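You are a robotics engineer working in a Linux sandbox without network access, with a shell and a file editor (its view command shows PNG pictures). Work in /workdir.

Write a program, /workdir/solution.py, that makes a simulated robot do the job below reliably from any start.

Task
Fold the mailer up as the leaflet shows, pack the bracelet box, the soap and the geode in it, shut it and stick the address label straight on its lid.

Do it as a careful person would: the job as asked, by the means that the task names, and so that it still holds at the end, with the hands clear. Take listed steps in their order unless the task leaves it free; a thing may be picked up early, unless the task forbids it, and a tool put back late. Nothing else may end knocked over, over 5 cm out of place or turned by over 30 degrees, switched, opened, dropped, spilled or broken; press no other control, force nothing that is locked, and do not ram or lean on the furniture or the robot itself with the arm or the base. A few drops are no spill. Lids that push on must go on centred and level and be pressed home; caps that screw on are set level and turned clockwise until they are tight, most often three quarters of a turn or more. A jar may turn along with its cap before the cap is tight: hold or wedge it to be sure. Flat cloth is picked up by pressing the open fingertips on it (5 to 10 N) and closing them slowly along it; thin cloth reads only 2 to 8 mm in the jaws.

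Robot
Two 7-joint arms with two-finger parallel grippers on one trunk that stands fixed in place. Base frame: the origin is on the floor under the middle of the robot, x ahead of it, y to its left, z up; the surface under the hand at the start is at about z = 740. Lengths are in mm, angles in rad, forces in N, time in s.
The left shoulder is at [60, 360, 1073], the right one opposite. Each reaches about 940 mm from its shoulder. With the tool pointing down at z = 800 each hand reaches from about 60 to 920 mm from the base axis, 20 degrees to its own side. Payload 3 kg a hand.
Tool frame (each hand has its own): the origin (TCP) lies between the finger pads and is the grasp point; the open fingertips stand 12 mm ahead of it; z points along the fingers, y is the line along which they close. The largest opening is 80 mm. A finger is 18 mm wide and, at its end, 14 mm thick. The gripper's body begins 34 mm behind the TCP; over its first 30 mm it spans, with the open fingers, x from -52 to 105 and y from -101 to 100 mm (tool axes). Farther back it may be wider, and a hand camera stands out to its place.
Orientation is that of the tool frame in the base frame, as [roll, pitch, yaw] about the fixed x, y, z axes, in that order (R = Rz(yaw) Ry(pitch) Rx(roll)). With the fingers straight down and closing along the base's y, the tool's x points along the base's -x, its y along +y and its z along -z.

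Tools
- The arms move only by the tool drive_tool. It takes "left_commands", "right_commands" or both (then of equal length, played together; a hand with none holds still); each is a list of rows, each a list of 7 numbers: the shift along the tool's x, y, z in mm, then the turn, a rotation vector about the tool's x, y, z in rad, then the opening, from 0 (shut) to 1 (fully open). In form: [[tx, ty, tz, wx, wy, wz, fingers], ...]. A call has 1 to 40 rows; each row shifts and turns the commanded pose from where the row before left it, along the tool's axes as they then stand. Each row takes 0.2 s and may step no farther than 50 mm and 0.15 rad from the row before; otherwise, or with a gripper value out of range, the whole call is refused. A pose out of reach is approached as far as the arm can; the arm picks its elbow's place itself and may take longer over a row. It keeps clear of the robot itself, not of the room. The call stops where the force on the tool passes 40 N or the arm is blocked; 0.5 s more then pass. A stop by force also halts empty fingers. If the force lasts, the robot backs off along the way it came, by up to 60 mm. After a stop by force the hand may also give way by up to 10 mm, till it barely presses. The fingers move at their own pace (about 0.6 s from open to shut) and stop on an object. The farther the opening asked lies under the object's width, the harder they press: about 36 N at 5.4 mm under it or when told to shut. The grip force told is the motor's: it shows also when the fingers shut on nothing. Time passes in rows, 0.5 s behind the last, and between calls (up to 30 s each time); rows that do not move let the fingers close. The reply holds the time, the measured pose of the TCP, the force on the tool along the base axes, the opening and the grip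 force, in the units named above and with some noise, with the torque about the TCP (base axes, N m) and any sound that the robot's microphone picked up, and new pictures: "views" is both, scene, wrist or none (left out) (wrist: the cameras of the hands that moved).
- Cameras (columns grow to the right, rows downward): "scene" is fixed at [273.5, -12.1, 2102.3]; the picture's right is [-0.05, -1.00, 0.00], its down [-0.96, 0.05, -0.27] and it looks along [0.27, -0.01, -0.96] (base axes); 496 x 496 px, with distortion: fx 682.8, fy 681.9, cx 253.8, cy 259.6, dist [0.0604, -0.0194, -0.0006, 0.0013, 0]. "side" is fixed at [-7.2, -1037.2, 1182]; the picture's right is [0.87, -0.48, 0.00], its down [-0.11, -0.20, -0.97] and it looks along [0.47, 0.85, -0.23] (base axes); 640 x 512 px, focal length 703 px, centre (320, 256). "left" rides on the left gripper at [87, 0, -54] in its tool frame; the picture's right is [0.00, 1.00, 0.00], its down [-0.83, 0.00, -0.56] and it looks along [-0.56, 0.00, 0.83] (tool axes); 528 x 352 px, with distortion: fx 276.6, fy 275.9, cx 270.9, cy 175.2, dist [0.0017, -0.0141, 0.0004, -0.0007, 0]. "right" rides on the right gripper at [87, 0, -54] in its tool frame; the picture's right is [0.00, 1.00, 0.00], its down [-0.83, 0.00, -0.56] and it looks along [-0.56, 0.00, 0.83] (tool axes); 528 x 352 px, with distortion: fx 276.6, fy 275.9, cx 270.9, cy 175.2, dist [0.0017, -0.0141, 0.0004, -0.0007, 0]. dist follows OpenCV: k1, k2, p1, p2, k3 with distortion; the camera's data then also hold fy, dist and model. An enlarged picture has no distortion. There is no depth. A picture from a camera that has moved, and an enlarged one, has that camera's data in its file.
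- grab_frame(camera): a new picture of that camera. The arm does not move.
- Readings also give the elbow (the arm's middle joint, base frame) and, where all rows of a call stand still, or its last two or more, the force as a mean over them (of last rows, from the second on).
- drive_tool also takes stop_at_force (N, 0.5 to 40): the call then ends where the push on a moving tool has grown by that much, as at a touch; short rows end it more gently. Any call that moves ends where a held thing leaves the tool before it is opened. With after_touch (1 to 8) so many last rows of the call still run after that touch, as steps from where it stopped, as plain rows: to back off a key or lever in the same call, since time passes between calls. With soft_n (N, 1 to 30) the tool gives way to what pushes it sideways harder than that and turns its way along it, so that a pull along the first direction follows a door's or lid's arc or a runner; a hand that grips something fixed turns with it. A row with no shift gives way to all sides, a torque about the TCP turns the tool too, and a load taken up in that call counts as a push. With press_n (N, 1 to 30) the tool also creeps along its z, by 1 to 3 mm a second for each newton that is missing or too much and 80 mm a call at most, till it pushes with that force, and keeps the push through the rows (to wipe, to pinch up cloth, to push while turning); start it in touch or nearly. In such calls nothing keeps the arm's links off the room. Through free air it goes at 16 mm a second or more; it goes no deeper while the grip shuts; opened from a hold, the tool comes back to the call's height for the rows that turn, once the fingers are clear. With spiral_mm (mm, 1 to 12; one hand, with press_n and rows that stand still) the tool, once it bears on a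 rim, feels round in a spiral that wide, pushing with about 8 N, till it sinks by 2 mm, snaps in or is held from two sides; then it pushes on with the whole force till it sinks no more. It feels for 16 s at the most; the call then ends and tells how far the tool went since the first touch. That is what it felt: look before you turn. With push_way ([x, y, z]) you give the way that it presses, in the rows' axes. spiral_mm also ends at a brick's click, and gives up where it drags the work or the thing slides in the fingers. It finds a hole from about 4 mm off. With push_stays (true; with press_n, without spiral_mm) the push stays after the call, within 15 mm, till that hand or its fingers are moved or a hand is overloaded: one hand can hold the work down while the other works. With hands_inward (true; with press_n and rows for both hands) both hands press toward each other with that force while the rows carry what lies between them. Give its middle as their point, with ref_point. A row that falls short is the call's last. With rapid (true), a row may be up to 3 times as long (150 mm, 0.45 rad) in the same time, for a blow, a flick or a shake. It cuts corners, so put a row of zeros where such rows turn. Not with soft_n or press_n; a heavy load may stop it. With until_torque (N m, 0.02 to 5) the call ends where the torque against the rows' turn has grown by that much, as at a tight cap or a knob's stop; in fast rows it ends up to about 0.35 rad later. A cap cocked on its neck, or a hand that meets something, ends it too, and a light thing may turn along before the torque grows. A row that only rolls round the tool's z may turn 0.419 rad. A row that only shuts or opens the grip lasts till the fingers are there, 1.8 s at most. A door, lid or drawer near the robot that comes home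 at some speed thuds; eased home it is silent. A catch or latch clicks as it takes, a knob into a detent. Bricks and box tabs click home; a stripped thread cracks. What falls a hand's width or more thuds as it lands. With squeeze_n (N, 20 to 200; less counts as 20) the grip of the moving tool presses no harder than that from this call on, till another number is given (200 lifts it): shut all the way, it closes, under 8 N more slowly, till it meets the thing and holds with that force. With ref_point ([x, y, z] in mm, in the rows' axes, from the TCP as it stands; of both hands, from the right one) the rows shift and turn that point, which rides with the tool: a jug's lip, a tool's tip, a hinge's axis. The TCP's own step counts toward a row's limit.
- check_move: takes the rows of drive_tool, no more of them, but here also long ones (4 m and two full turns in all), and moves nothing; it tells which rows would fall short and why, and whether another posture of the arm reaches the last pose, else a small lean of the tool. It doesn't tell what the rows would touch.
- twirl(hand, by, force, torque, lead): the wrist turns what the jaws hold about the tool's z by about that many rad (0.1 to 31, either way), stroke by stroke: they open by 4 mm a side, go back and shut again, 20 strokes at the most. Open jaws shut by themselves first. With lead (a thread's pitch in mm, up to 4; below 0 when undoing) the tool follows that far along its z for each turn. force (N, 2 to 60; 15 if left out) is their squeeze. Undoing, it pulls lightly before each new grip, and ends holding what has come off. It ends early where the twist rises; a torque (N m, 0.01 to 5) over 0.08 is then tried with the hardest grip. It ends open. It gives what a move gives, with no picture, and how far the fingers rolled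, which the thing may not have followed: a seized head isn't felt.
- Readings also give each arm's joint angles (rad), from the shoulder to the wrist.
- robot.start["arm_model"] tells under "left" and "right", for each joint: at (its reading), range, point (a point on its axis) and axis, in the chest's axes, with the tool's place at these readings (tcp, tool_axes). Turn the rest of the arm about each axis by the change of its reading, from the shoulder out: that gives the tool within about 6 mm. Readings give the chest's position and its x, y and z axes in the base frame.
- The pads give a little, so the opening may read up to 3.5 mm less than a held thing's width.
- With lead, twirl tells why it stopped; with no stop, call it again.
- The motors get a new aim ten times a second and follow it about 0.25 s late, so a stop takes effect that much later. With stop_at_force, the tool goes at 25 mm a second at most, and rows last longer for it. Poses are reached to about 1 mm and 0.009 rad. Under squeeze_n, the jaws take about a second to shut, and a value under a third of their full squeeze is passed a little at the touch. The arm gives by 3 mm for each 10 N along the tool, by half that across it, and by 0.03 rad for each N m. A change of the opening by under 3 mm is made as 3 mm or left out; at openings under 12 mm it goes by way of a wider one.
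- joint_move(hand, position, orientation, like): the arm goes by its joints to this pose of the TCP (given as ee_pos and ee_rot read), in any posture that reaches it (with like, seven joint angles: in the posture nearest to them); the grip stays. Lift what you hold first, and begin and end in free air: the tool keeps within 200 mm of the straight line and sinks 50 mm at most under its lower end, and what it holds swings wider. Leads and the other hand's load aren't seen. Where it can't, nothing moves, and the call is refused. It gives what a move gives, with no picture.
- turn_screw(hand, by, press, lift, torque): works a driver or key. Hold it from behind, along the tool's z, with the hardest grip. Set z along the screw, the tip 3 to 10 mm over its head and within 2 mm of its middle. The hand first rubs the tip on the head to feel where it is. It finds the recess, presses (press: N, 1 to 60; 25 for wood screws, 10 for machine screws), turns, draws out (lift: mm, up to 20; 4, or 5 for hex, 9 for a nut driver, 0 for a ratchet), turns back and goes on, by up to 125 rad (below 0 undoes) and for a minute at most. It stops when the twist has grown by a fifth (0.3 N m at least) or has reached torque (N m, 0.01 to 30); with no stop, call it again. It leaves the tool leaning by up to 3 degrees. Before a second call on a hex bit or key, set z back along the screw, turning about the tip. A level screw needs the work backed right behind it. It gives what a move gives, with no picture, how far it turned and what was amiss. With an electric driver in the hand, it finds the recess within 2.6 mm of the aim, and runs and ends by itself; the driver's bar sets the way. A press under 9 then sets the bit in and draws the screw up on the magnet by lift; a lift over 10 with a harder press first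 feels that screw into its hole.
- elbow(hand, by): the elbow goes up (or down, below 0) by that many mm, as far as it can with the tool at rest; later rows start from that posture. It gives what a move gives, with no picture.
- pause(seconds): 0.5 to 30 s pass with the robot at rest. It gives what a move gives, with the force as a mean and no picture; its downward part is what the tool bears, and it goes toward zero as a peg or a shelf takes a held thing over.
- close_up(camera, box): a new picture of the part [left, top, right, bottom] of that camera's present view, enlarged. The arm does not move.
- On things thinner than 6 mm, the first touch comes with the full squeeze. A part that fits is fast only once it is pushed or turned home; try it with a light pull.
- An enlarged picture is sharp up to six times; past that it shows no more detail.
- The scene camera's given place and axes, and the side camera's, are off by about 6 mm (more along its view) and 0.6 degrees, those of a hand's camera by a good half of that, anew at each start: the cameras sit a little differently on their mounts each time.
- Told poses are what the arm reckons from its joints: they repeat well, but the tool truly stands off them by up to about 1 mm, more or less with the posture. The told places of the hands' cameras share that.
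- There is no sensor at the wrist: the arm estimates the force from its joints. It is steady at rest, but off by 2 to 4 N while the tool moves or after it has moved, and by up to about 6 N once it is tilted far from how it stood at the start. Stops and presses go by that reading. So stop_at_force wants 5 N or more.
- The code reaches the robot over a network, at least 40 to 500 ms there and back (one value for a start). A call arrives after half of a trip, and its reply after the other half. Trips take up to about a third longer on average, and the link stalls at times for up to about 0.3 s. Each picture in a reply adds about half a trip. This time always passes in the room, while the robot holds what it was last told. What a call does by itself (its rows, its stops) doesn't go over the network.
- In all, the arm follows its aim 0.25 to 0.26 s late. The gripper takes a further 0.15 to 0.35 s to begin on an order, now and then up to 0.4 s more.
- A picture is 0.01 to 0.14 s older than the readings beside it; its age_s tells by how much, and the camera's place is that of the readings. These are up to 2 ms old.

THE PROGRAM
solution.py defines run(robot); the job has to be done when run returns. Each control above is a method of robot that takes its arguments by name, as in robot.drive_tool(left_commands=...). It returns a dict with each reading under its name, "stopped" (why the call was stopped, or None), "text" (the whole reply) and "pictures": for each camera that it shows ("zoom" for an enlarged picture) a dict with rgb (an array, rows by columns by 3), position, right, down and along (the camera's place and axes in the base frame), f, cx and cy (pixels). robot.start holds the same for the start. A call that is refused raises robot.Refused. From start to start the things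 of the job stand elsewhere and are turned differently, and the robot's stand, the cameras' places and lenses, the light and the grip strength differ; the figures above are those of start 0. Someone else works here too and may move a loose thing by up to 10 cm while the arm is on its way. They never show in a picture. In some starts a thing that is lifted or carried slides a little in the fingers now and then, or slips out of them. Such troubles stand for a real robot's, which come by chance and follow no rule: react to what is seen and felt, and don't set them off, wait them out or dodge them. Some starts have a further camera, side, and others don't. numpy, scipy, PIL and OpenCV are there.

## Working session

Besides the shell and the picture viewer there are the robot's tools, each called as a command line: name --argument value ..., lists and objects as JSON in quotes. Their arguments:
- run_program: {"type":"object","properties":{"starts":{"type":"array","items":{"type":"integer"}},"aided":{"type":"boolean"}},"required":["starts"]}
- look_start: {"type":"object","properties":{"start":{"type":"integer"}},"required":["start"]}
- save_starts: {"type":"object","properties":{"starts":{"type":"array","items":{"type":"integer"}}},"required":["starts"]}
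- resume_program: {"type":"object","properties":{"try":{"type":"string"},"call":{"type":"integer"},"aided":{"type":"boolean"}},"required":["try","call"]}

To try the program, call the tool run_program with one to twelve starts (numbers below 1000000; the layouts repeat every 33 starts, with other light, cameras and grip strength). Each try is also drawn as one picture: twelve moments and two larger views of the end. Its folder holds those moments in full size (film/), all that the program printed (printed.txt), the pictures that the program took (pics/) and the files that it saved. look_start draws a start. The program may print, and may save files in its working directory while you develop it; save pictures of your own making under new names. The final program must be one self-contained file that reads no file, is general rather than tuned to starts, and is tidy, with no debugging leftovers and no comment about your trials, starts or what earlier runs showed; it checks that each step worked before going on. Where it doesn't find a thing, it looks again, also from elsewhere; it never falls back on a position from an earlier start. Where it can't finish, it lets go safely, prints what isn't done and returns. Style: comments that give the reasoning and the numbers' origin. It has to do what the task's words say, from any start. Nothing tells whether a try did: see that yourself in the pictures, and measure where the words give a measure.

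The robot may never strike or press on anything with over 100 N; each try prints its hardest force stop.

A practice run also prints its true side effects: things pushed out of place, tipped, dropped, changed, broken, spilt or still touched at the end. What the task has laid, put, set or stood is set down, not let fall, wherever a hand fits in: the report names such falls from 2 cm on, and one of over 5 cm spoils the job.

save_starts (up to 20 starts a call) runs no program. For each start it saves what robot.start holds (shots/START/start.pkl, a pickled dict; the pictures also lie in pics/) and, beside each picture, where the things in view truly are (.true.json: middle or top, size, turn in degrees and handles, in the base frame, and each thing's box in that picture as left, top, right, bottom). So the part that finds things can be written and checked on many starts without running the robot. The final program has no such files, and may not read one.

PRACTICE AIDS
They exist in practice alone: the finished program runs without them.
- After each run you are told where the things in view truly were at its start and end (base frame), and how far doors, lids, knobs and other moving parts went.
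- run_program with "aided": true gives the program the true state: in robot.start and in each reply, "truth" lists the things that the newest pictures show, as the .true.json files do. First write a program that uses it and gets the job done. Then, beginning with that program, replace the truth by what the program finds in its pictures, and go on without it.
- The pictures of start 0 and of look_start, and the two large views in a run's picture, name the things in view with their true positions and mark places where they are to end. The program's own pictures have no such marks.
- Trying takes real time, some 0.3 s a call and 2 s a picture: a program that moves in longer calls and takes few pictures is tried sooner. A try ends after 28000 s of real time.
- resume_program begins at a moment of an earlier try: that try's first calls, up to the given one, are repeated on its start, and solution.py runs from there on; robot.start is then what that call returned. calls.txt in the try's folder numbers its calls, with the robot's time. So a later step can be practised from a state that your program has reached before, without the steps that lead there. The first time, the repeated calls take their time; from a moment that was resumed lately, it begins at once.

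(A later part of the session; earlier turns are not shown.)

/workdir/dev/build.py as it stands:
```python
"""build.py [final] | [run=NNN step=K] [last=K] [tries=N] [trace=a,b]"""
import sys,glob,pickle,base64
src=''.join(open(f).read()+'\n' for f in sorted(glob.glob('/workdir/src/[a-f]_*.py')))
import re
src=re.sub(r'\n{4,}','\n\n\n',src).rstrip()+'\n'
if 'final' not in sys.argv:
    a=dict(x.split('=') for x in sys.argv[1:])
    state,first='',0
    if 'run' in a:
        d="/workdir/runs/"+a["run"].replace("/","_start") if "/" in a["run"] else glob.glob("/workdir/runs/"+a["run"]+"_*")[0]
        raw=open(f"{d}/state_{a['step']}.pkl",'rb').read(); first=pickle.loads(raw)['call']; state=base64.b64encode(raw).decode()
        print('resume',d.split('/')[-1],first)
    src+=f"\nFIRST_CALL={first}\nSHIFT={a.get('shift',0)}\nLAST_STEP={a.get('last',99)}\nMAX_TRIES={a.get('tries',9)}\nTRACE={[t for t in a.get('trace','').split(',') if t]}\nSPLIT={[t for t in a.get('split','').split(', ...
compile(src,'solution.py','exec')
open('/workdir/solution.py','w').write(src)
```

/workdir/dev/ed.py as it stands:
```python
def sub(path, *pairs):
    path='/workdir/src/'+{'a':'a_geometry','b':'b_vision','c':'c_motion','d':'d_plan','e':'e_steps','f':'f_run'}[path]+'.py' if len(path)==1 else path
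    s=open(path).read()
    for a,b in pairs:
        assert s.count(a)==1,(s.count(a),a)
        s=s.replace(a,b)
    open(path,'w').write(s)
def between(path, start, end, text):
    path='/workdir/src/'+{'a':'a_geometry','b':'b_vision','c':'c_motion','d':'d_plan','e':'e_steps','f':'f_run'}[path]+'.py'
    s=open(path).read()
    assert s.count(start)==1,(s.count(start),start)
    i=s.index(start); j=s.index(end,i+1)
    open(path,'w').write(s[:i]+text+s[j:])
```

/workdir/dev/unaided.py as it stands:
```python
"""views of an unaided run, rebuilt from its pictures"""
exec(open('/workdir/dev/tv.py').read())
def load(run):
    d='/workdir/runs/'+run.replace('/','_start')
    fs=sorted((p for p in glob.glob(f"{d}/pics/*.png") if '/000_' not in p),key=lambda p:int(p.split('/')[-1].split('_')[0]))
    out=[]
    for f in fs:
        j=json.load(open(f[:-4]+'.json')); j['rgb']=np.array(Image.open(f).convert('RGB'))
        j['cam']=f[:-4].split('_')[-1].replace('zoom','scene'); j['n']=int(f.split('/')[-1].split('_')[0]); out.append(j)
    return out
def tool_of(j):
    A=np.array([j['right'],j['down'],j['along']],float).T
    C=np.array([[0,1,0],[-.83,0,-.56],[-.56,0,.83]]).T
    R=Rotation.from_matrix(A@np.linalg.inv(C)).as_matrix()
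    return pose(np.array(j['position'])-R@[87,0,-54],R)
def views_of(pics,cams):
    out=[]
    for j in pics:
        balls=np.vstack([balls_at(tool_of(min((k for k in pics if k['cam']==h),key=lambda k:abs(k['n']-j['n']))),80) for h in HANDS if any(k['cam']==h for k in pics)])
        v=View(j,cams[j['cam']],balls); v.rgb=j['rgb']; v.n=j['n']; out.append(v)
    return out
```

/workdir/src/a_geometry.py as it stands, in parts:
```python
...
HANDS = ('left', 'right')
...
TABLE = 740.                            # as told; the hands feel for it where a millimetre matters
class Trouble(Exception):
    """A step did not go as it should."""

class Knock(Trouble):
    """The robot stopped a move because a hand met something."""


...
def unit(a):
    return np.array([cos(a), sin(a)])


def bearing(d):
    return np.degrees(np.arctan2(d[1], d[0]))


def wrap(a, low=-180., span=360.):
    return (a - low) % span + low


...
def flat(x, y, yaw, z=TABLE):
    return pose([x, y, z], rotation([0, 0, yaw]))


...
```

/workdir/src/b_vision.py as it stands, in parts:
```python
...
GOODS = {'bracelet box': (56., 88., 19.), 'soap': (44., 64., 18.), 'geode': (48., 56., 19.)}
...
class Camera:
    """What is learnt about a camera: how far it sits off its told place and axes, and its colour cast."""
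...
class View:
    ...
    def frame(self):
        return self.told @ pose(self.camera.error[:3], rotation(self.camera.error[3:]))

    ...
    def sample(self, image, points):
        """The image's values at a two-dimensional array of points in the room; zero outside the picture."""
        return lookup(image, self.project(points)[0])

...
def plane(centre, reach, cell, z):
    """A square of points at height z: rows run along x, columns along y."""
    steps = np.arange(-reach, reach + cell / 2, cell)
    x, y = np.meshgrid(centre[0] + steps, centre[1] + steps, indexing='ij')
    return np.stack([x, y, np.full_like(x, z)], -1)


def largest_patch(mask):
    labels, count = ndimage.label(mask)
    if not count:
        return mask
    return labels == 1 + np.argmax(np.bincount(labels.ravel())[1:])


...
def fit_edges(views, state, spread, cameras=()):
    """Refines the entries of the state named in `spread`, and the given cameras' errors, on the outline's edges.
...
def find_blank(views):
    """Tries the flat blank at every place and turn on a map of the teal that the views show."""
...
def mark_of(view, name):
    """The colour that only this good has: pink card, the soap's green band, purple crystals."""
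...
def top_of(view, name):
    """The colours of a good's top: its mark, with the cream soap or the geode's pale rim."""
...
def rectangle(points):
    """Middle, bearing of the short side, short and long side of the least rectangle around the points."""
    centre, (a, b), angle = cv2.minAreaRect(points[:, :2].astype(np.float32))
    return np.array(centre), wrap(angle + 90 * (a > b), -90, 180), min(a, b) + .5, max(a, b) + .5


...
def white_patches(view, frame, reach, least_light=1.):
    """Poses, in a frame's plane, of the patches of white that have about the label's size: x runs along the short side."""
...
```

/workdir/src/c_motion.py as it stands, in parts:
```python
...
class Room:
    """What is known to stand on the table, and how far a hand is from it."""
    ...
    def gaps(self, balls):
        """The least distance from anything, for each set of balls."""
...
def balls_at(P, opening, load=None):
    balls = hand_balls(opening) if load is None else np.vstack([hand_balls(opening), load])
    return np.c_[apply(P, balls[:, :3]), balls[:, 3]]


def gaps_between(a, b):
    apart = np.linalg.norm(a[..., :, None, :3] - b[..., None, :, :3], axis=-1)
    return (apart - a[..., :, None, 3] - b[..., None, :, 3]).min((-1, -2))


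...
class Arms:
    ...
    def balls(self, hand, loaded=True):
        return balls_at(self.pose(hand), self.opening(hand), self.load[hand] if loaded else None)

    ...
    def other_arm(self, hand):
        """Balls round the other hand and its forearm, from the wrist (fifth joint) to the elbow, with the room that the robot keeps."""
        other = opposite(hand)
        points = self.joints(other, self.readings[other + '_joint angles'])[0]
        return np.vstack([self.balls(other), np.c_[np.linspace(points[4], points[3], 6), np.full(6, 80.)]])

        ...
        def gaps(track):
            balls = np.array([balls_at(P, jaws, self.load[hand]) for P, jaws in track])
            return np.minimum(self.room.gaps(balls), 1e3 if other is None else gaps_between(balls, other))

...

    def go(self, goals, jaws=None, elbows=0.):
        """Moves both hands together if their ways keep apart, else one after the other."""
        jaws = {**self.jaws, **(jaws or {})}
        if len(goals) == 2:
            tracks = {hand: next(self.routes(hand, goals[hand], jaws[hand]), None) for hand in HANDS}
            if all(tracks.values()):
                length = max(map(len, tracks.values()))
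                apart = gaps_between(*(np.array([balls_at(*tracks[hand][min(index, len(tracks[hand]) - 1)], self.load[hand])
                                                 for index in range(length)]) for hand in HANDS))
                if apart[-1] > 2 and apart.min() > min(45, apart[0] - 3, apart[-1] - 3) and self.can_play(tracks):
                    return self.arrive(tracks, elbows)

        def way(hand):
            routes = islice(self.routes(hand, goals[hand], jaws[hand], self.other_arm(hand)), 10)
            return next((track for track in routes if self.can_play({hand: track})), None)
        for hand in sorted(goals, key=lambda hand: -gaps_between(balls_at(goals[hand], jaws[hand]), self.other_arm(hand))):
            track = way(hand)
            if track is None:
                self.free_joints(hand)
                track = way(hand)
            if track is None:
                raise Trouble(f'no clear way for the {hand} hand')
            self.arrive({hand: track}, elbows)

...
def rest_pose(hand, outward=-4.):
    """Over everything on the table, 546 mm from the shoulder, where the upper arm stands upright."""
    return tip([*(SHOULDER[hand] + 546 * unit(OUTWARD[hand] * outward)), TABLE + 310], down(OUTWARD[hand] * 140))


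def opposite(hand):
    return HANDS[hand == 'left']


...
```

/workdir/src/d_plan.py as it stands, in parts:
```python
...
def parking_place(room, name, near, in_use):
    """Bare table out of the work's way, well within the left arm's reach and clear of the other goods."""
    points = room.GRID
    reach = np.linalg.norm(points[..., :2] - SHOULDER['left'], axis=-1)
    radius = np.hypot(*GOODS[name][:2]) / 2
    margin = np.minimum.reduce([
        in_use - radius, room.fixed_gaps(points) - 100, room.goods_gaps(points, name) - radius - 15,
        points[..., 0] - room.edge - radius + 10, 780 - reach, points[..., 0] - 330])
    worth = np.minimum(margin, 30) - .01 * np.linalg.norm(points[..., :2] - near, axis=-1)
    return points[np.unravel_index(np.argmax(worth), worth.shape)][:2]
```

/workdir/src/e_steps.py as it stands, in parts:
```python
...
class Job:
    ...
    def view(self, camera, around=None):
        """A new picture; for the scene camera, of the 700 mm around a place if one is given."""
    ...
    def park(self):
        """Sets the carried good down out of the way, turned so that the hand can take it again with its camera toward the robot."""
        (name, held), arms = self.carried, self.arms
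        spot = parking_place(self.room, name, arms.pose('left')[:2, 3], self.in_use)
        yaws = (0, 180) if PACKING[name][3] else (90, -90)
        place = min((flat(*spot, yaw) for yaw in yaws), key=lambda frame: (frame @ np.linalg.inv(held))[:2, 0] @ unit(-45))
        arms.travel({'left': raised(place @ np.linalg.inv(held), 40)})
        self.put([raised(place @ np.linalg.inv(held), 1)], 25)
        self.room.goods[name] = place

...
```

View /tmp/t.png

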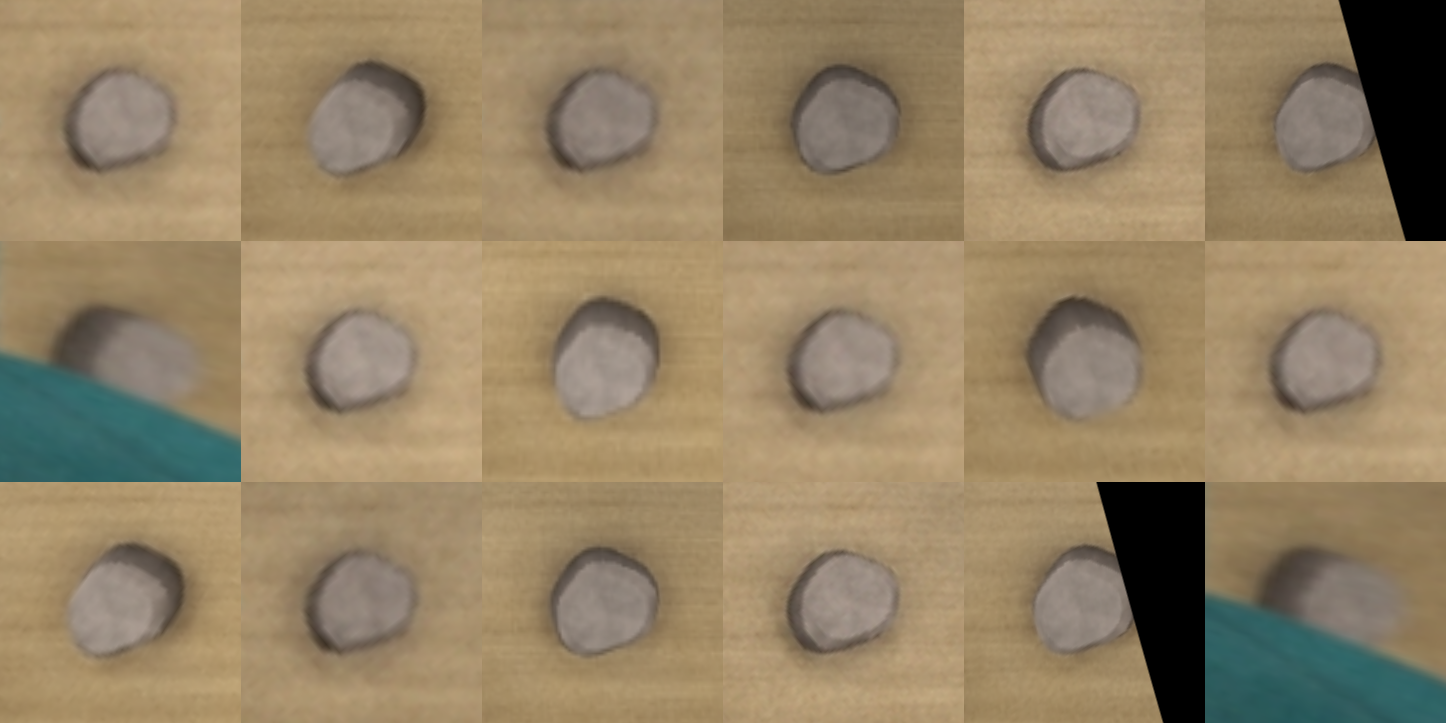

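```bash
cd /workdir && cp -r src /tmp/src_v2 && cat dev/ed.py && cat > /tmp/e.py <<'E'
exec(open('/workdir/dev/ed.py').read())
between('b','def spot_good(','def white_patches(','''def rectangle(points):
    """Middle, bearing of the short side, short and long side of the least rectangle around the points."""
    centre, (a, b), angle = cv2.minAreaRect(points[:, :2].astype(np.float32))
    return np.array(centre), wrap(angle + 90 * (a > b), -90, 180), min(a, b) + .5, max(a, b) + .5


def pose_of_top(name, points, floor):
    """The pose of a good whose top covers these points: x runs along its short side. None if the size is wrong."""
    short, long, _ = GOODS[name]
    centre, yaw, a, b = rectangle(points)
    if abs(a - short) > 9 or abs(b - long) > 10:
        return None
    if name == 'geode':
        # An uneven stone sits still in the jaws where it is narrowest.
        yaw = min(range(-90, 90, 2), key=lambda turn: np.ptp(points[:, :2] @ unit(turn)))
    return flat(*centre, yaw, floor)


def upturned_geodes(view, near, reach, floor):
    """Poses of the grey patches that have the geode's size. Fallen on its face, it shows no more than that."""
    grey = (view.red > -.05) & (view.red < .2) & (view.blue > -.19) & (view.blue < .02) & (view.light < 1.3) & view.clear
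    points = plane(near, reach, 1.5, floor + GOODS['geode'][2])
    light = view.sample(view.light * grey, points)
    labels = ndimage.label(ndimage.binary_opening(light > .3, iterations=7))[0]
    stones = []
    for index, box in enumerate(ndimage.find_objects(labels), 1):
        patch = labels[box] == index
        top = patch & (light[box] > .85 * np.median(light[box][patch]))        # its sides are darker
        if top.sum() * 1.5 ** 2 > .45 * np.prod(GOODS['geode'][:2]):
            stones.append(pose_of_top('geode', points[box][top], floor))
    return [stone for stone in stones if stone is not None]


def spot_good(views, name, floor=TABLE):
    """Where most of the views show a good's mark, or None."""
    middle, reach = (620, 150), 520
    points = plane(middle, reach, 4., floor + GOODS[name][2])
    marked = sum(ndimage.uniform_filter(view.sample(mark_of(view, name), points), 5) for view in views)
    bare = sum(ndimage.uniform_filter(view.sample(view.warm & ~top_of(view, name), points), 3) for view in views)
    score = ndimage.uniform_filter(marked - bare, 7 if name == 'bracelet box' else 2)
    if score.max() > .45:
        return points[largest_patch(score > .7 * score.max())].mean(0)[:2]
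    # Other things are grey too, but only one that lies on the table is at the same place in two views.
    stones = [stone[:2, 3] for view in views if name == 'geode' for stone in upturned_geodes(view, middle, reach, floor)]
    return next((a for a in stones if sum(np.linalg.norm(a - b) < 12 for b in stones) >= min(2, len(views))), None)


def measure_good(view, name, near, floor=TABLE):
    """The pose of a good near a place. None if it is not seen whole."""
    short, long, height = GOODS[name]
    points = plane(near, 150, 1., floor + height)
    mark = largest_patch(ndimage.binary_opening(view.sample(mark_of(view, name), points) > .5, iterations=2))
    if mark.sum() < 120:
        stones = upturned_geodes(view, near, 150, floor) if name == 'geode' else []
        return min(stones, key=lambda stone: np.linalg.norm(stone[:2, 3] - near), default=None)
    top = view.sample(top_of(view, name), points) > .5
    top &= np.linalg.norm(points - points[mark].mean(0), axis=-1) < np.hypot(short, long) / 2 + 14
    top = ndimage.binary_fill_holes(ndimage.binary_closing(top, iterations=2))
    top = largest_patch(ndimage.binary_opening(top, iterations=4))
    if name != 'geode':
        # A box shows a side too. Its top is what stays of the patch when that is slid away by the side's width.
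        shift = (points[mark].mean(0) - view.frame()[:3, 3]) * (height / (view.frame()[2, 3] - floor))
        top &= ndimage.shift(top, shift[:2] * (1. if name == 'bracelet box' else .6), order=0)
    return pose_of_top(name, points[top], floor) if top.sum() > .5 * short * long else None


''')
E
python3 /tmp/e.py; grep -n "^def " src/b_vision.py | tail -12
cat > /tmp/g112b.py <<'E'
exec(open('/workdir/dev/unaided.py').read())
import sys
for run in sys.argv[1:]:
    cams={n:Camera(n) for n in ('scene',*HANDS)}
    pics=load(run); first=views_of(pics[:14],cams)
    spread={'x': 20., 'y': 20., 'yaw': 5.}
    m=fit_edges(first[:3],find_blank(first[:3]),spread,list(cams.values()))[0]; fit_edges(first,m,spread,list(cams.values()))
    t=time.time(); views=views_of(pics,cams); out=[]
    for v in views:
        s=upturned_geodes(v,(620,150),520,TABLE)
        if s: out.append((v.n,v.camera.name[0],*[(*np.rint(g[:2,3]).astype(int).tolist(),round(bearing(g[:,0]))) for g in s]))
    print(run,len(views),round((time.time()-t)/len(views),2),out)
E
python3 /tmp/g112b.py 114/112 114/75 114/80 114/30 114/31
```

```text
def sub(path, *pairs):
    path='/workdir/src/'+{'a':'a_geometry','b':'b_vision','c':'c_motion','d':'d_plan','e':'e_steps','f':'f_run'}[path]+'.py' if len(path)==1 else path
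    s=open(path).read()
    for a,b in pairs:
        assert s.count(a)==1,(s.count(a),a)
        s=s.replace(a,b)
    open(path,'w').write(s)
def between(path, start, end, text):
    path='/workdir/src/'+{'a':'a_geometry','b':'b_vision','c':'c_motion','d':'d_plan','e':'e_steps','f':'f_run'}[path]+'.py'
    s=open(path).read()
    assert s.count(start)==1,(s.count(start),start)
    i=s.index(start); j=s.index(end,i+1)
    open(path,'w').write(s[:i]+text+s[j:])
225:def agreement(views, state):
238:def follow(views, guesses, spread):
259:def find_blank(views):
278:def mark_of(view, name):
287:def top_of(view, name):
300:def rectangle(points):
306:def pose_of_top(name, points, floor):
318:def upturned_geodes(view, near, reach, floor):
333:def spot_good(views, name, floor=TABLE):
347:def measure_good(view, name, near, floor=TABLE):
366:def white_patches(view, frame, reach, least_light=1.):
377:def find_label(view, near=(620, -280), reach=360):
114/112 148 0.05 [(12, 'r', (129, 445, 72), (471, -146, 52)), (162, 'r', (944, 316, 8)), (312, 's', (581, 345, -34)), (328, 'r', (1002, 374, 8)), (363, 'l', (125, -302, 0)), (559, 's', (634, 625, 46)), (615, 's', (142, -181, -42), (656, 319, 44)), (622, 's', (654, 319, 14)), (636, 'l', (653, 319, 44)), (645, 's', (657, 318, 18)), (646, 'l', (655, 320, 44)), (660, 'l', (653, 321, 44)), (671, 'l', (655, -294, 48)), (675, 's', (655, 319, 14)), (676, 'l', (655, 320, 44)), (682, 's', (654, 319, 14)), (696, 's', (655, 318, 18)), (697, 'l', (653, 319, 46)), (701, 's', (151, -64, 22)), (702, 'l', (653, -303, 26)), (706, 's', (657, 319, 18)), (707, 'l', (653, 320, 18))]
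114/75 119 0.04 [(3, 's', (1116, 643, 8)), (5, 'r', (1106, -98, -44)), (12, 'r', (1048, 550, 32)), (18, 'r', (357, 420, -26)), (34, 's', (1116, 644, 0)), (174, 'r', (349, 401, 80)), (260, 'l', (568, -148, -38)), (364, 'l', (679, -224, 46)), (656, 's', (529, 398, 70)), (743, 'l', (520, 30, -42))]
114/80 116 0.04 [(133, 'l', (329, 269, -36)), (230, 'l', (327, 286, -36)), (257, 'l', (690, -336, 10)), (279, 'l', (324, 246, -38)), (407, 'r', (392, 560, -48)), (520, 'r', (358, 558, 50)), (533, 'r', (320, 479, -50)), (549, 'r', (898, 326, 28)), (576, 's', (705, 475, 64)), (601, 's', (1062, -188, 10)), (602, 'r', (896, 330, 34)), (618, 'r', (902, 329, 28)), (649, 'r', (317, 463, -44)), (667, 'r', (882, 317, 28)), (701, 'l', (674, -189, 46), (690, -267, -46), (700, -325, 86)), (730, 'l', (531, -40, 0))]
114/30 116 0.04 [(3, 's', (151, 557, -26)), (115, 'r', (880, 327, 44)), (158, 's', (452, -200, 52)), (216, 's', (440, -162, -78)), (248, 's', (629, -93, -62)), (271, 's', (445, -255, 64)), (272, 'l', (547, -354, -48)), (388, 's', (541, -55, -46)), (413, 'r', (928, 347, 32)), (463, 'l', (729, -301, -60)), (586, 's', (679, 263, -68)), (610, 'r', (896, 269, 64))]
114/31 117 0.04 [(21, 'l', (728, -305, 44)), (30, 'l', (996, -151, -8)), (137, 's', (269, 34, 0)), (164, 'r', (672, 196, -44), (879, 332, 44)), (341, 'r', (631, 412, -46)), (520, 'l', (658, -299, 0)), (549, 's', (269, 236, 62)), (550, 'r', (921, 344, 18)), (579, 's', (268, 236, 66), (682, 337, 48)), (580, 'r', (154, 392, 54)), (595, 'l', (987, 381, -6)), (604, 's', (258, 393, -2), (304, 456, -38)), (733, 'l', (555, -30, -32)), (783, 'l', (727, -239, -44))]
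```

```bash
cd /workdir && cat > /tmp/g112c.py <<'E'
exec(open('/workdir/dev/unaided.py').read())
def cands(view, near, reach, floor):
    grey = (view.red > -.05) & (view.red < .2) & (view.blue > -.19) & (view.blue < .02) & (view.light < 1.3) & view.clear
    points = plane(near, reach, 1.5, floor + GOODS['geode'][2])
    light = view.sample(view.light * grey, points)
    labels = ndimage.label(ndimage.binary_opening(light > .3, iterations=7))[0]
    red=view.sample(view.red,points); blue=view.sample(view.blue,points); ground=view.sample(view.warm&(view.blue<-.2)|view.teal,points)
    for index, box in enumerate(ndimage.find_objects(labels), 1):
        box=tuple(slice(max(b.start-10,0),b.stop+10) for b in box)
        patch = labels[box] == index
        if not 900<patch.sum()*2.25<4500: continue
        ring=ndimage.binary_dilation(patch,iterations=9)&~ndimage.binary_dilation(patch,iterations=5)
        top = patch & (light[box] > .85 * np.percentile(light[box][patch],75))
        c,yaw,a,b=rectangle(points[box][top]); 
        yield c,a,b,top.sum()*2.25,patch.sum()*2.25,np.median(red[box][patch]),np.median(blue[box][patch]),np.median(light[box][top]),ground[box][ring].mean()
for run in sys.argv[1:]:
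    cams={n:Camera(n) for n in ('scene',*HANDS)}
    pics=load(run); first=views_of(pics[:14],cams)
    spread={'x': 20., 'y': 20., 'yaw': 5.}
    m=fit_edges(first[:3],find_blank(first[:3]),spread,list(cams.values()))[0]; fit_edges(first,m,spread,list(cams.values()))
    for v in views_of(pics,cams):
        for c,*r in cands(v,(620,150),520,TABLE):
            true=run=='114/112' and v.n>590 and np.linalg.norm(c-[657,321])<20
            if true and v.n<660 or not true and r[-1]>.5 and 34<r[0]<60 and 40<r[1]<70: print(run,'T' if true else ' ',v.n,v.camera.name[0],c,*np.round(r,2).tolist())
E
python3 /tmp/g112c.py 114/112 114/75 114/80 114/30 114/31
```

```text
114/112   18 r [358.8 419.8] 36.56 42.93 1248.75 1257.75 0.05 -0.07 0.36 0.54
114/112   162 r [943.8 316.3] 45.05 47.17 1579.5 1579.5 0.05 -0.03 0.35 0.5
114/112   313 r [1000.8  365. ] 39.74 41.87 1336.5 1336.5 0.07 -0.04 0.33 0.51
114/112   328 r [1001.9  374.4] 45.05 48.23 1597.5 1597.5 0.06 -0.05 0.34 0.51
114/112 T 591 s [655.8 320. ] 41.0 45.5 1503.0 1885.5 0.11 -0.13 0.99 1.0
114/112 T 592 l [653.5 321.5] 42.5 42.5 1485.0 1730.25 0.11 -0.14 0.93 0.76
114/112 T 593 r [651.9 320.1] 35.87 48.97 1399.5 2173.5 0.1 -0.07 1.06 0.95
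114/112 T 598 s [655.  319.2] 39.5 44.0 1417.5 1728.0 0.11 -0.13 1.02 1.0
114/112 T 599 l [653.8 321.5] 44.2 44.41 1572.75 2306.25 0.09 -0.06 1.04 1.0
114/112 T 605 s [654.8 319. ] 39.4 45.09 1395.0 1743.75 0.11 -0.13 0.96 1.0
114/112 T 606 l [653.9 319.3] 44.41 45.05 1579.5 2385.0 0.09 -0.06 1.03 1.0
114/112 T 610 s [655.  319.2] 39.5 44.0 1433.25 1797.75 0.11 -0.12 0.97 1.0
114/112 T 611 l [654.5 323.4] 41.68 43.45 1442.25 2081.25 0.1 -0.09 0.95 1.0
114/112 T 615 s [655.  319.4] 41.19 46.12 1480.5 1838.25 0.11 -0.12 0.99 1.0
114/112 T 616 l [655.  320.8] 42.5 44.0 1532.25 1973.25 0.1 -0.09 0.99 1.0
114/112 T 622 s [655.8 320. ] 41.0 45.5 1478.25 1878.75 0.11 -0.13 0.99 1.0
114/112 T 623 l [653.5 321.5] 42.5 42.5 1480.5 1701.0 0.11 -0.14 0.93 0.76
114/112 T 624 r [652.8 320. ] 35.38 46.79 1336.5 2081.25 0.09 -0.08 1.06 0.95
114/112 T 629 s [655. 320.] 39.5 45.5 1410.75 1768.5 0.11 -0.13 1.02 1.0
114/112 T 630 l [653.5 321. ] 44.07 44.89 1559.25 2306.25 0.09 -0.06 1.04 1.0
114/112 T 635 s [655.  319.2] 39.5 44.0 1383.75 1737.0 0.11 -0.13 0.96 1.0
114/112 T 636 l [653.5 320. ] 42.5 45.5 1577.25 2369.25 0.09 -0.06 1.03 1.0
114/112 T 640 s [655.  319.2] 39.5 44.0 1426.5 1757.25 0.11 -0.12 0.97 1.0
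114/112 T 641 l [654.2 323.2] 41.96 44.24 1444.5 2092.5 0.1 -0.09 0.96 1.0
114/112 T 645 s [655.8 320. ] 41.0 45.5 1458.0 1748.25 0.11 -0.12 0.99 1.0
114/112 T 646 l [656.1 320.6] 43.11 44.78 1518.75 1959.75 0.1 -0.09 0.99 1.0
114/112 T 652 s [655.8 320. ] 41.0 45.5 1464.75 1881.0 0.11 -0.13 1.0 1.0
114/112 T 653 l [653.5 320.8] 42.5 44.0 1473.75 1698.75 0.11 -0.14 0.93 0.75
114/112 T 654 r [651.6 319.5] 35.92 48.62 1397.25 2115.0 0.09 -0.07 1.05 0.95
114/112 T 659 s [655. 320.] 39.5 45.5 1419.75 1779.75 0.11 -0.13 1.02 1.0
114/75   3 s [1117.   644.8] 45.5 50.0 1665.0 2605.5 0.01 -0.01 0.94 0.81
114/75   18 r [356.5 419.8] 39.74 48.23 1392.75 1437.75 0.04 -0.03 0.38 0.53
114/75   34 s [1117.8  644.8] 44.0 50.0 1795.5 2475.0 -0.02 -0.04 0.89 0.83
114/80   19 r [738.6 413.4] 38.68 43.99 1307.25 1318.5 0.05 -0.05 0.37 0.53
114/80   407 r [392.1 559.6] 49.29 52.47 1993.5 2045.25 0.05 -0.04 0.41 0.56
114/80   532 l [337.4 214.2] 37.17 59.08 1347.75 1786.5 0.0 -0.04 0.52 0.57
114/80   602 r [326.9 488.4] 51.41 67.32 2416.5 2477.25 0.05 -0.03 0.41 0.55
114/80   617 l [337.  213.5] 34.44 55.65 1140.75 1572.75 0.0 -0.04 0.53 0.55
114/80   629 l [336.6 214.6] 34.44 56.71 1280.25 1647.0 -0.0 -0.04 0.52 0.57
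114/80   649 r [317.1 462.9] 50.35 59.9 2250.0 2306.25 0.05 -0.03 0.4 0.54
114/30   576 l [1094.   487.4] 34.96 66.46 1991.25 2184.75 0.06 -0.08 1.24 0.54
114/30   790 r [1049.1  650.4] 37.62 49.29 1332.0 1482.75 0.08 -0.1 0.66 0.75
114/31   16 r [764.9 504.1] 34.44 43.99 1253.25 1253.25 0.04 -0.06 0.34 0.53
114/31   164 r [878.9 331.6] 40.81 52.47 1545.75 1554.75 0.05 -0.05 0.36 0.57
114/31   326 r [917.5 366.5] 36.56 40.81 1215.0 1219.5 0.07 -0.06 0.35 0.55
114/31   498 r [894.3 368.8] 34.44 40.81 1154.25 1154.25 0.09 -0.08 0.34 0.54
114/31   534 r [922.4 331.6] 34.44 43.99 1190.25 1190.25 0.08 -0.09 0.33 0.54
114/31   550 r [920.9 343.6] 40.81 46.11 1332.0 1338.75 0.07 -0.07 0.36 0.54
```

```bash
cd /workdir && cat > /tmp/e.py <<'E'
exec(open('/workdir/dev/ed.py').read())
between('b','def upturned_geodes(','def spot_good(','''def upturned_geodes(view, near, reach, floor):
    """Poses of the grey patches of the geode's size that have table or card around them: so it looks once it has fallen on its face."""
    grey = (view.red > -.05) & (view.red < .2) & (view.blue > -.19) & (view.blue < .02) & (view.light < 1.3) & view.clear
    points = plane(near, reach, 1.5, floor + GOODS['geode'][2])
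    light, ground = (view.sample(image, points) for image in (view.light * grey, view.warm | view.teal))
    labels = ndimage.label(ndimage.binary_opening(light > .3, iterations=7))[0]
    stones = []
    for index, box in enumerate(ndimage.find_objects(labels), 1):
        box = tuple(slice(max(part.start - 8, 0), part.stop + 8) for part in box)
        patch = labels[box] == index
        around = ndimage.binary_dilation(patch, iterations=8) & ~ndimage.binary_dilation(patch, iterations=4)
        back = points[box][patch & (light[box] > max(.85 * np.percentile(light[box][patch], 75), .5))]        # its sides are darker
        if len(back) > 500 and ground[box][around].mean() > .5:
            stones.append(pose_of_top('geode', back + .18 * (back - back.mean(0)), floor))        # its face is 18 % wider than its back
    return [stone for stone in stones if stone is not None]


''')
sub('d',("""    worth = np.minimum(margin, 30) - .01 * np.linalg.norm(points[..., :2] - near, axis=-1)
""","""    across = np.maximum(200 - points[..., 1], 0)       # there the right arm would have to give way
    worth = np.minimum(margin, 30) - .01 * np.linalg.norm(points[..., :2] - near, axis=-1) - .03 * across
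"""))
sub('c',("""    def go(self, goals, jaws=None, elbows=0.):
        \"\"\"Moves both hands together if their ways keep apart, else one after the other.\"\"\"
""","""    def is_idle(self, hand):
        return self.load[hand] is None and self.room.gaps(self.balls(hand)) > 60

    def go(self, goals, jaws=None, elbows=0., giving_way=False):
        \"\"\"Moves both hands together if their ways keep apart, else one after the other. An idle arm gives way if need be.\"\"\"
"""),("""        for hand in sorted(goals, key=lambda hand: -gaps_between(balls_at(goals[hand], jaws[hand]), self.other_arm(hand))):
            track = way(hand)
""","""        order = sorted(goals, key=lambda hand: -gaps_between(balls_at(goals[hand], jaws[hand]), self.other_arm(hand)))
        for hand in order:
            track, other = way(hand), opposite(hand)
            if track is None and not giving_way and other != order[0] and self.is_idle(other):
                with suppress(NoWay):
                    self.go({other: rest_pose(other, 20)}, giving_way=True)
                track = way(hand)
"""),("""                raise Trouble(f'no clear way for the {hand} hand')""","""                raise NoWay(f'no clear way for the {hand} hand')"""))
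sub('a',('''class Knock(Trouble):''','''class NoWay(Trouble):
    """A hand can't get to a place through free air."""


class Knock(Trouble):'''))
sub('e',("""        yaws = (0, 180) if""","""        self.in_use = np.minimum(self.in_use, np.linalg.norm(self.room.GRID[..., :2] - spot, axis=-1))      # another try goes elsewhere
        yaws = (0, 180) if"""))
E
python3 /tmp/e.py; python3 /tmp/g112b.py 114/112 114/75 114/80 114/30 114/31 114/85 114/89
cat > /tmp/p70b.py <<'E'
exec(open('/workdir/dev/tv.py').read())
d,in_use=pickle.load(open('/tmp/room70.pkl','rb')); room=Room(); room.__dict__.update(d)
spot=parking_place(room,'soap',np.array([588,177.]),in_use); print(spot)
for _ in range(4):
    in_use=np.minimum(in_use, np.linalg.norm(room.GRID[..., :2] - spot, axis=-1)); spot=parking_place(room,'soap',np.array([588,177.]),in_use); print(spot)
E
python3 /tmp/p70b.py; cat runs/114_start119/printed.txt
```

```text
114/112 148 0.07 [(591, 's', (656, 320, 18)), (592, 'l', (653, 322, 18)), (593, 'r', (652, 320, -22)), (598, 's', (655, 319, 0)), (599, 'l', (654, 322, 44)), (605, 's', (655, 319, 12)), (606, 'l', (335, 248, 44), (654, 319, 44)), (610, 's', (655, 319, 0)), (611, 'l', (655, 323, 18)), (615, 's', (655, 319, 18)), (616, 'l', (655, 321, 16)), (622, 's', (656, 320, 16)), (623, 'l', (653, 322, 16)), (624, 'r', (653, 320, -24)), (629, 's', (655, 320, 0)), (630, 'l', (654, 321, 46)), (635, 's', (655, 319, 16)), (636, 'l', (338, 245, 44), (654, 320, 20)), (640, 's', (655, 319, 0)), (641, 'l', (654, 323, 18)), (645, 's', (656, 320, 16)), (646, 'l', (656, 321, 18)), (652, 's', (656, 320, 16)), (653, 'l', (653, 321, 18)), (654, 'r', (651, 320, -22)), (659, 's', (655, 320, 0)), (660, 'l', (654, 322, 20)), (665, 's', (654, 319, 16)), (666, 'l', (336, 246, 44), (653, 320, 46)),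 (670, 's', (655, 319, 0)), (671, 'l', (655, 324, 16)), (675, 's', (656, 320, 18)), (676, 'l', (655, 322, 18)), (682, 's', (656, 320, 16)), (683, 'l', (653, 322, 34)), (684, 'r', (652, 320, -22)), (689, 's', (656, 319, 16)), (690, 'l', (654, 321, 18)), (696, 's', (655, 319, 16)), (697, 'l', (336, 245, 44), (654, 319, 46)), (701, 's', (655, 319, 0)), (702, 'l', (655, 323, 16)), (706, 's', (656, 320, 22)), (707, 'l', (655, 321, 18)), (713, 's', (655, 320, 0)), (714, 'l', (652, 320, 18)), (715, 'r', (652, 320, -22)), (719, 's', (655, 320, 0)), (720, 'l', (652, 321, 18)), (721, 'r', (651, 321, -24))]
114/75 119 0.06 [(3, 's', (1117, 644, 2)), (22, 'l', (891, -357, -90)), (34, 's', (1118, 644, 0))]
114/80 116 0.06 []
114/30 116 0.06 [(75, 'l', (805, -100, 44)), (463, 'l', (707, -256, -44), (729, -301, -60)), (790, 'r', (1049, 650, -38))]
114/31 117 0.05 [(549, 's', (269, 236, 64)), (579, 's', (268, 236, 66)), (724, 's', (321, 220, -46))]
114/85 121 0.05 [(3, 's', (1118, 524, -4)), (96, 'l', (866, -173, 18)), (133, 'r', (1062, 640, -12)), (680, 'r', (1068, 650, -40)), (699, 'r', (1066, 652, -32)), (717, 'r', (1075, 642, -32)), (753, 'r', (937, 530, -44), (1048, 650, -36)), (832, 'r', (1047, 651, -38))]
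114/89 116 0.06 [(135, 'r', (1119, 641, -2))]
[660. 370.]
[ 360. -165.]
[665. 610.]
[670. 470.]
[675. 315.]
draw the box to the middle: a hand did not reach its place
Done: the mailer is folded, packed, shut and labelled.
```

```bash
cd /workdir && python3 dev/build.py
```

```text
(no output)
```

run_program --starts '[112,119,70]' --aided true

```text
start 112: the program ran to its end; ended at 1267 s after 739 calls; force stops 1, the hardest at 40 N; side effects: none; picture: runs/116_start112/film.png
truly, at the start (base frame, mm): mailer middle [595.0, 83.0, 741.0], turned -90.0 degrees; bracelet box middle [711.0, 391.0, 749.0], turned 58.0 degrees; mailer inside top [599.0, 83.0, 743.0], turned -90.0 degrees; soap middle [858.0, 267.0, 749.0], turned 78.0 degrees; geode middle [574.0, 291.0, 752.0], turned 157.0 degrees; address label middle [699.0, -288.0, 815.0], turned -112.0 degrees; mailer left front ear middle [514.0, 198.0, 741.0], turned to -0.0 degrees (shut 90.0, open 0.0); mailer left inner wall middle [596.0, 270.0, 741.0], turned to 0.0 degrees (shut 90.0, open 0.0); mailer left wall top middle [596.0, 238.0, 741.0], turned to -0.0 degrees (shut 90.0, open 0.0); mailer right front ear middle [512.0, -29.0, 741.0], turned to 0.0 degrees (shut 90.0, open 0.0); mailer left outer wall middle [596.0, 206.0, 741.0], turned to -0.0 degrees (shut 90.0, open 0.0); mailer front wall middle [512.0, 84.0, 741.0], turned to -0.0 degrees (shut 90.0, open 0.0); mailer right wall top middle [594.0, -71.0, 741.0], turned to 0.0 degrees (shut 90.0, open 0.0); mailer right outer wall middle [594.0, -39.0, 741.0], turned to 0.0 degrees (shut 90.0, open 0.0); mailer right inner wall middle [593.0, -103.0, 741.0], turned to 0.0 degrees (shut 90.0, open 0.0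); mailer left back ear middle [677.0, 196.0, 742.0], turned to 0.0 degrees (shut 90.0, open 0.0)
truly, at the end (base frame, mm): mailer middle [582.0, 89.0, 741.0], turned -89.0 degrees; bracelet box middle [584.0, 135.0, 752.0], turned 90.0 degrees; mailer inside top [586.0, 89.0, 743.0], turned -89.0 degrees; soap middle [610.0, 68.0, 752.0], turned 0.0 degrees; geode middle [563.0, 66.0, 752.0], turned 169.0 degrees; address label middle [585.0, 76.0, 799.0], turned -90.0 degrees; mailer left wall top middle [582.0, 179.0, 800.0], turned to 89.8 degrees (shut 90.0, open 0.0); mailer right wall top middle [583.0, -2.0, 799.0], turned to 91.7 degrees (shut 90.0, open 0.0); mailer left front ear middle [551.0, 178.0, 769.0], turned to 89.5 degrees (shut 90.0, open 0.0); mailer right front ear middle [553.0, -2.0, 769.0], turned to 89.5 degrees (shut 90.0, open 0.0); mailer left lid wing middle [582.0, 171.0, 776.0], turned to 88.9 degrees (shut 90.0, open 0.0); mailer right lid wing middle [584.0, 6.0, 776.0], turned to 88.9 degrees (shut 90.0, open 0.0); mailer left outer wall middle [582.0, 182.0, 771.0], turned to 89.5 degrees (shut 90.0, open 0.0); mailer right outer wall middle [583.0, -5.0, 771.0], turned to 89.5 degrees (shut 90.0, open 0.0); mailer left inner wall middle [582.0, 175.0, 771.0], turned to 89.5 degrees (shut 90.0, open 0.0); mailer right inner wall middle [583.0, 2.0, 771.0], turned to 87.6 degrees (shut 90.0, open 0.0)
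truly, parts that move: mailer left front ear turns from 90 (shut) to 0 (open) degrees: -0 at the start, -8.3 to 142.9 on the way, 89.5 at the end; mailer left inner wall turns from 90 (shut) to 0 (open) degrees: 0 at the start, 0 to 106.9 on the way, 89.5 at the end; mailer left wall top turns from 90 (shut) to 0 (open) degrees: -0 at the start, -0.4 to 98.1 on the way, 89.8 at the end; mailer right front ear turns from 90 (shut) to 0 (open) degrees: 0 at the start, -8.3 to 140.9 on the way, 89.5 at the end; mailer left outer wall turns from 90 (shut) to 0 (open) degrees: -0 at the start, -0.2 to 90.4 on the way, 89.5 at the end; mailer front wall turns from 90 (shut) to 0 (open) degrees: -0 at the start, -0 to 138.8 on the way, 89.4 at the end; mailer right wall top turns from 90 (shut) to 0 (open) degrees: 0 at the start, -0.3 to 99.1 on the way, 91.7 at the end; mailer right outer wall turns from 90 (shut) to 0 (open) degrees: 0 at the start, -1 to 90.4 on the way, 89.5 at the end
clear the ground: the thing slipped out of the fingers
ALL DONE
739 calls, 1266 s, real 1259 s

start 119: the program ran to its end; ended at 686 s after 472 calls; force stops 0; side effects: none; picture: runs/116_start119/film.png
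truly, at the start (base frame, mm): mailer middle [631.0, 166.0, 742.0], turned -57.0 degrees; bracelet box middle [627.0, 408.0, 749.0], turned 41.0 degrees; mailer inside top [634.0, 168.0, 743.0], turned -57.0 degrees; soap middle [838.0, 294.0, 752.0], turned 30.0 degrees; geode middle [773.0, 400.0, 749.0], turned 62.0 degrees; address label middle [501.0, -211.0, 815.0], turned -96.0 degrees; mailer left inner wall middle [528.0, 322.0, 742.0], turned to -0.0 degrees (shut 90.0, open 0.0); mailer left wall top middle [546.0, 295.0, 742.0], turned to -0.0 degrees (shut 90.0, open 0.0); mailer left front ear middle [500.0, 216.0, 741.0], turned to -0.0 degrees (shut 90.0, open 0.0); mailer left outer wall middle [563.0, 268.0, 742.0], turned to -0.0 degrees (shut 90.0, open 0.0); mailer right front ear middle [626.0, 26.0, 741.0], turned to -0.0 degrees (shut 90.0, open 0.0); label feeder middle [560.0, -217.0, 777.0], turned -96.0 degrees; mailer right wall top middle [716.0, 37.0, 742.0], turned to -0.0 degrees (shut 90.0, open 0.0); mailer right inner wall middle [734.0, 10.0, 742.0], turned to 0.0 degrees (shut 90.0, open 0.0); mailer left back ear middle [636.0, 306.0, 742.0], turned to 0.0 degrees (shut 90.0, open 0.0); mailer right outer wall middle [699.0, 64.0, 742.0], turned to -0.0 degrees (shut 90.0, open 0.0)
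truly, at the end (base frame, mm): mailer middle [590.0, 332.0, 741.0], turned -90.0 degrees; bracelet box middle [724.0, 610.0, 749.0], turned 91.0 degrees; mailer inside top [594.0, 332.0, 743.0], turned -90.0 degrees; soap middle [499.0, 535.0, 749.0], turned 0.0 degrees; geode middle [796.0, 467.0, 749.0], turned 16.0 degrees; address label middle [501.0, -211.0, 815.0], turned -96.0 degrees; mailer left lid wing middle [706.0, 436.0, 832.0], turned to 0.0 degrees (shut 90.0, open 0.0); mailer right lid wing middle [707.0, 229.0, 832.0], turned to 0.1 degrees (shut 90.0, open 0.0); mailer tuck flap middle [752.0, 333.0, 893.0], turned to 19.5 degrees (shut 90.0, open 0.0); mailer left back ear middle [635.0, 425.0, 777.0], turned to 81.7 degrees (shut 90.0, open 0.0); mailer right back ear middle [636.0, 238.0, 777.0], turned to 80.1 degrees (shut 90.0, open 0.0); mailer left front ear middle [554.0, 425.0, 773.0], turned to 82.6 degrees (shut 90.0, open 0.0); mailer right front ear middle [555.0, 239.0, 773.0], turned to 82.6 degrees (shut 90.0, open 0.0); mailer left inner wall middle [589.0, 518.0, 749.0], turned to -0.4 degrees (shut 90.0, open 0.0); mailer right inner wall middle [590.0, 145.0, 746.0], turned to 0.1 degrees (shut 90.0, open 0.0); mailer left wall top middle [589.0, 487.0, 746.0], turned to 2.0 degrees (shut 90.0, open 0.0)
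truly, parts that move: mailer left inner wall turns from 90 (shut) to 0 (open) degrees: -0 at the start, -0.4 to 9 on the way, -0.4 at the end; mailer left wall top turns from 90 (shut) to 0 (open) degrees: -0 at the start, -0.4 to 9.8 on the way, 2 at the end; mailer left front ear turns from 90 (shut) to 0 (open) degrees: -0 at the start, -7.3 to 142 on the way, 82.6 at the end; mailer left outer wall turns from 90 (shut) to 0 (open) degrees: -0 at the start, -0 to 9.7 on the way, 4.2 at the end; mailer right front ear turns from 90 (shut) to 0 (open) degrees: -0 at the start, -7.3 to 142.2 on the way, 82.6 at the end; mailer right wall top turns from 90 (shut) to 0 (open) degrees: -0 at the start, -0.3 to 9.8 on the way, 0.8 at the end; mailer right inner wall turns from 90 (shut) to 0 (open) degrees: 0 at the start, 0 to 9.1 on the way, 0.1 at the end; mailer left back ear turns from 90 (shut) to 0 (open) degrees: 0 at the start, 0 to 140.8 on the way, 81.7 at the end
clear the ground: the thing slipped out of the fingers
clear the ground: the thing slipped out of the fingers
raise the side flaps: not right yet
raise the side flaps: no clear way for the right hand
raise the side flaps: no clear way for the right hand
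raise the side flaps: no clear way for the right hand
raise the side flaps: no clear way for the right hand
FAILED at 9 raise the side flaps
472 calls, 685 s, real 705 s

start 70: the program ran to its end; ended at 1350 s after 780 calls; force stops 1, the hardest at 63 N; side effects: none; picture: runs/116_start70/film.png
truly, at the start (base frame, mm): mailer middle [425.0, 66.0, 742.0], turned -63.0 degrees; bracelet box middle [429.0, 374.0, 749.0], turned -98.0 degrees; mailer inside top [429.0, 68.0, 743.0], turned -63.0 degrees; soap middle [588.0, 177.0, 752.0], turned -74.0 degrees; geode middle [702.0, 223.0, 749.0], turned 25.0 degrees; address label middle [394.0, -358.0, 815.0], turned -80.0 degrees; mailer right inner wall middle [511.0, -100.0, 742.0], turned to -0.0 degrees (shut 90.0, open 0.0); mailer right wall top middle [496.0, -71.0, 742.0], turned to -0.0 degrees (shut 90.0, open 0.0); mailer right outer wall middle [482.0, -43.0, 742.0], turned to -0.0 degrees (shut 90.0, open 0.0); mailer right front ear middle [405.0, -72.0, 742.0], turned to -0.0 degrees (shut 90.0, open 0.0); mailer right back ear middle [550.0, 3.0, 741.0], turned to 0.0 degrees (shut 90.0, open 0.0); label feeder middle [453.0, -347.0, 777.0], turned -80.0 degrees; mailer right lid wing middle [619.0, 50.0, 741.0], turned to 0.0 degrees (shut 90.0, open 0.0); mailer front wall middle [352.0, 28.0, 742.0], turned to -0.0 degrees (shut 90.0, open 0.0); mailer back wall middle [499.0, 104.0, 741.0], turned to -0.0 degrees (shut 90.0, open 0.0); leaflet middle [810.0, -45.0, 873.0], turned -85.0 degrees
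truly, at the end (base frame, mm): mailer middle [514.0, 33.0, 741.0], turned -90.0 degrees; bracelet box middle [512.0, 77.0, 752.0], turned -90.0 degrees; mailer inside top [518.0, 33.0, 743.0], turned -90.0 degrees; soap middle [542.0, 13.0, 752.0], turned -180.0 degrees; geode middle [494.0, 9.0, 752.0], turned 0.0 degrees; address label middle [514.0, 22.0, 799.0], turned -89.0 degrees; mailer left wall top middle [513.0, 124.0, 799.0], turned to 92.4 degrees (shut 90.0, open 0.0); mailer right wall top middle [514.0, -57.0, 800.0], turned to 86.9 degrees (shut 90.0, open 0.0); mailer left front ear middle [483.0, 124.0, 769.0], turned to 89.5 degrees (shut 90.0, open 0.0); mailer left lid wing middle [514.0, 116.0, 776.0], turned to 88.9 degrees (shut 90.0, open 0.0); mailer right front ear middle [483.0, -57.0, 769.0], turned to 89.5 degrees (shut 90.0, open 0.0); mailer right lid wing middle [514.0, -49.0, 776.0], turned to 89.1 degrees (shut 90.0, open 0.0); mailer left outer wall middle [513.0, 127.0, 771.0], turned to 89.5 degrees (shut 90.0, open 0.0); mailer right outer wall middle [514.0, -60.0, 771.0], turned to 89.5 degrees (shut 90.0, open 0.0); mailer left inner wall middle [513.0, 120.0, 771.0], turned to 86.9 degrees (shut 90.0, open 0.0); mailer right inner wall middle [514.0, -53.0, 771.0], turned to 92.4 degrees (shut 90.0, open 0.0)
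truly, parts that move: mailer right inner wall turns from 90 (shut) to 0 (open) degrees: -0 at the start, -0 to 110.6 on the way, 92.4 at the end; mailer right wall top turns from 90 (shut) to 0 (open) degrees: -0 at the start, -0.4 to 99.3 on the way, 86.9 at the end; mailer right outer wall turns from 90 (shut) to 0 (open) degrees: -0 at the start, -0 to 90.4 on the way, 89.5 at the end; mailer right front ear turns from 90 (shut) to 0 (open) degrees: -0 at the start, -7.7 to 140.9 on the way, 89.5 at the end; mailer right back ear turns from 90 (shut) to 0 (open) degrees: 0 at the start, 0 to 141.1 on the way, 89.5 at the end; mailer right lid wing turns from 90 (shut) to 0 (open) degrees: 0 at the start, -0.1 to 152.7 on the way, 89.1 at the end; mailer front wall turns from 90 (shut) to 0 (open) degrees: -0 at the start, -0 to 138.5 on the way, 89.4 at the end; mailer back wall turns from 90 (shut) to 0 (open) degrees: -0 at the start, -0 to 133 on the way, 91.1 at the end
fold the right ears: the holding hand was jolted
ALL DONE
780 calls, 1349 s, real 1336 s
```

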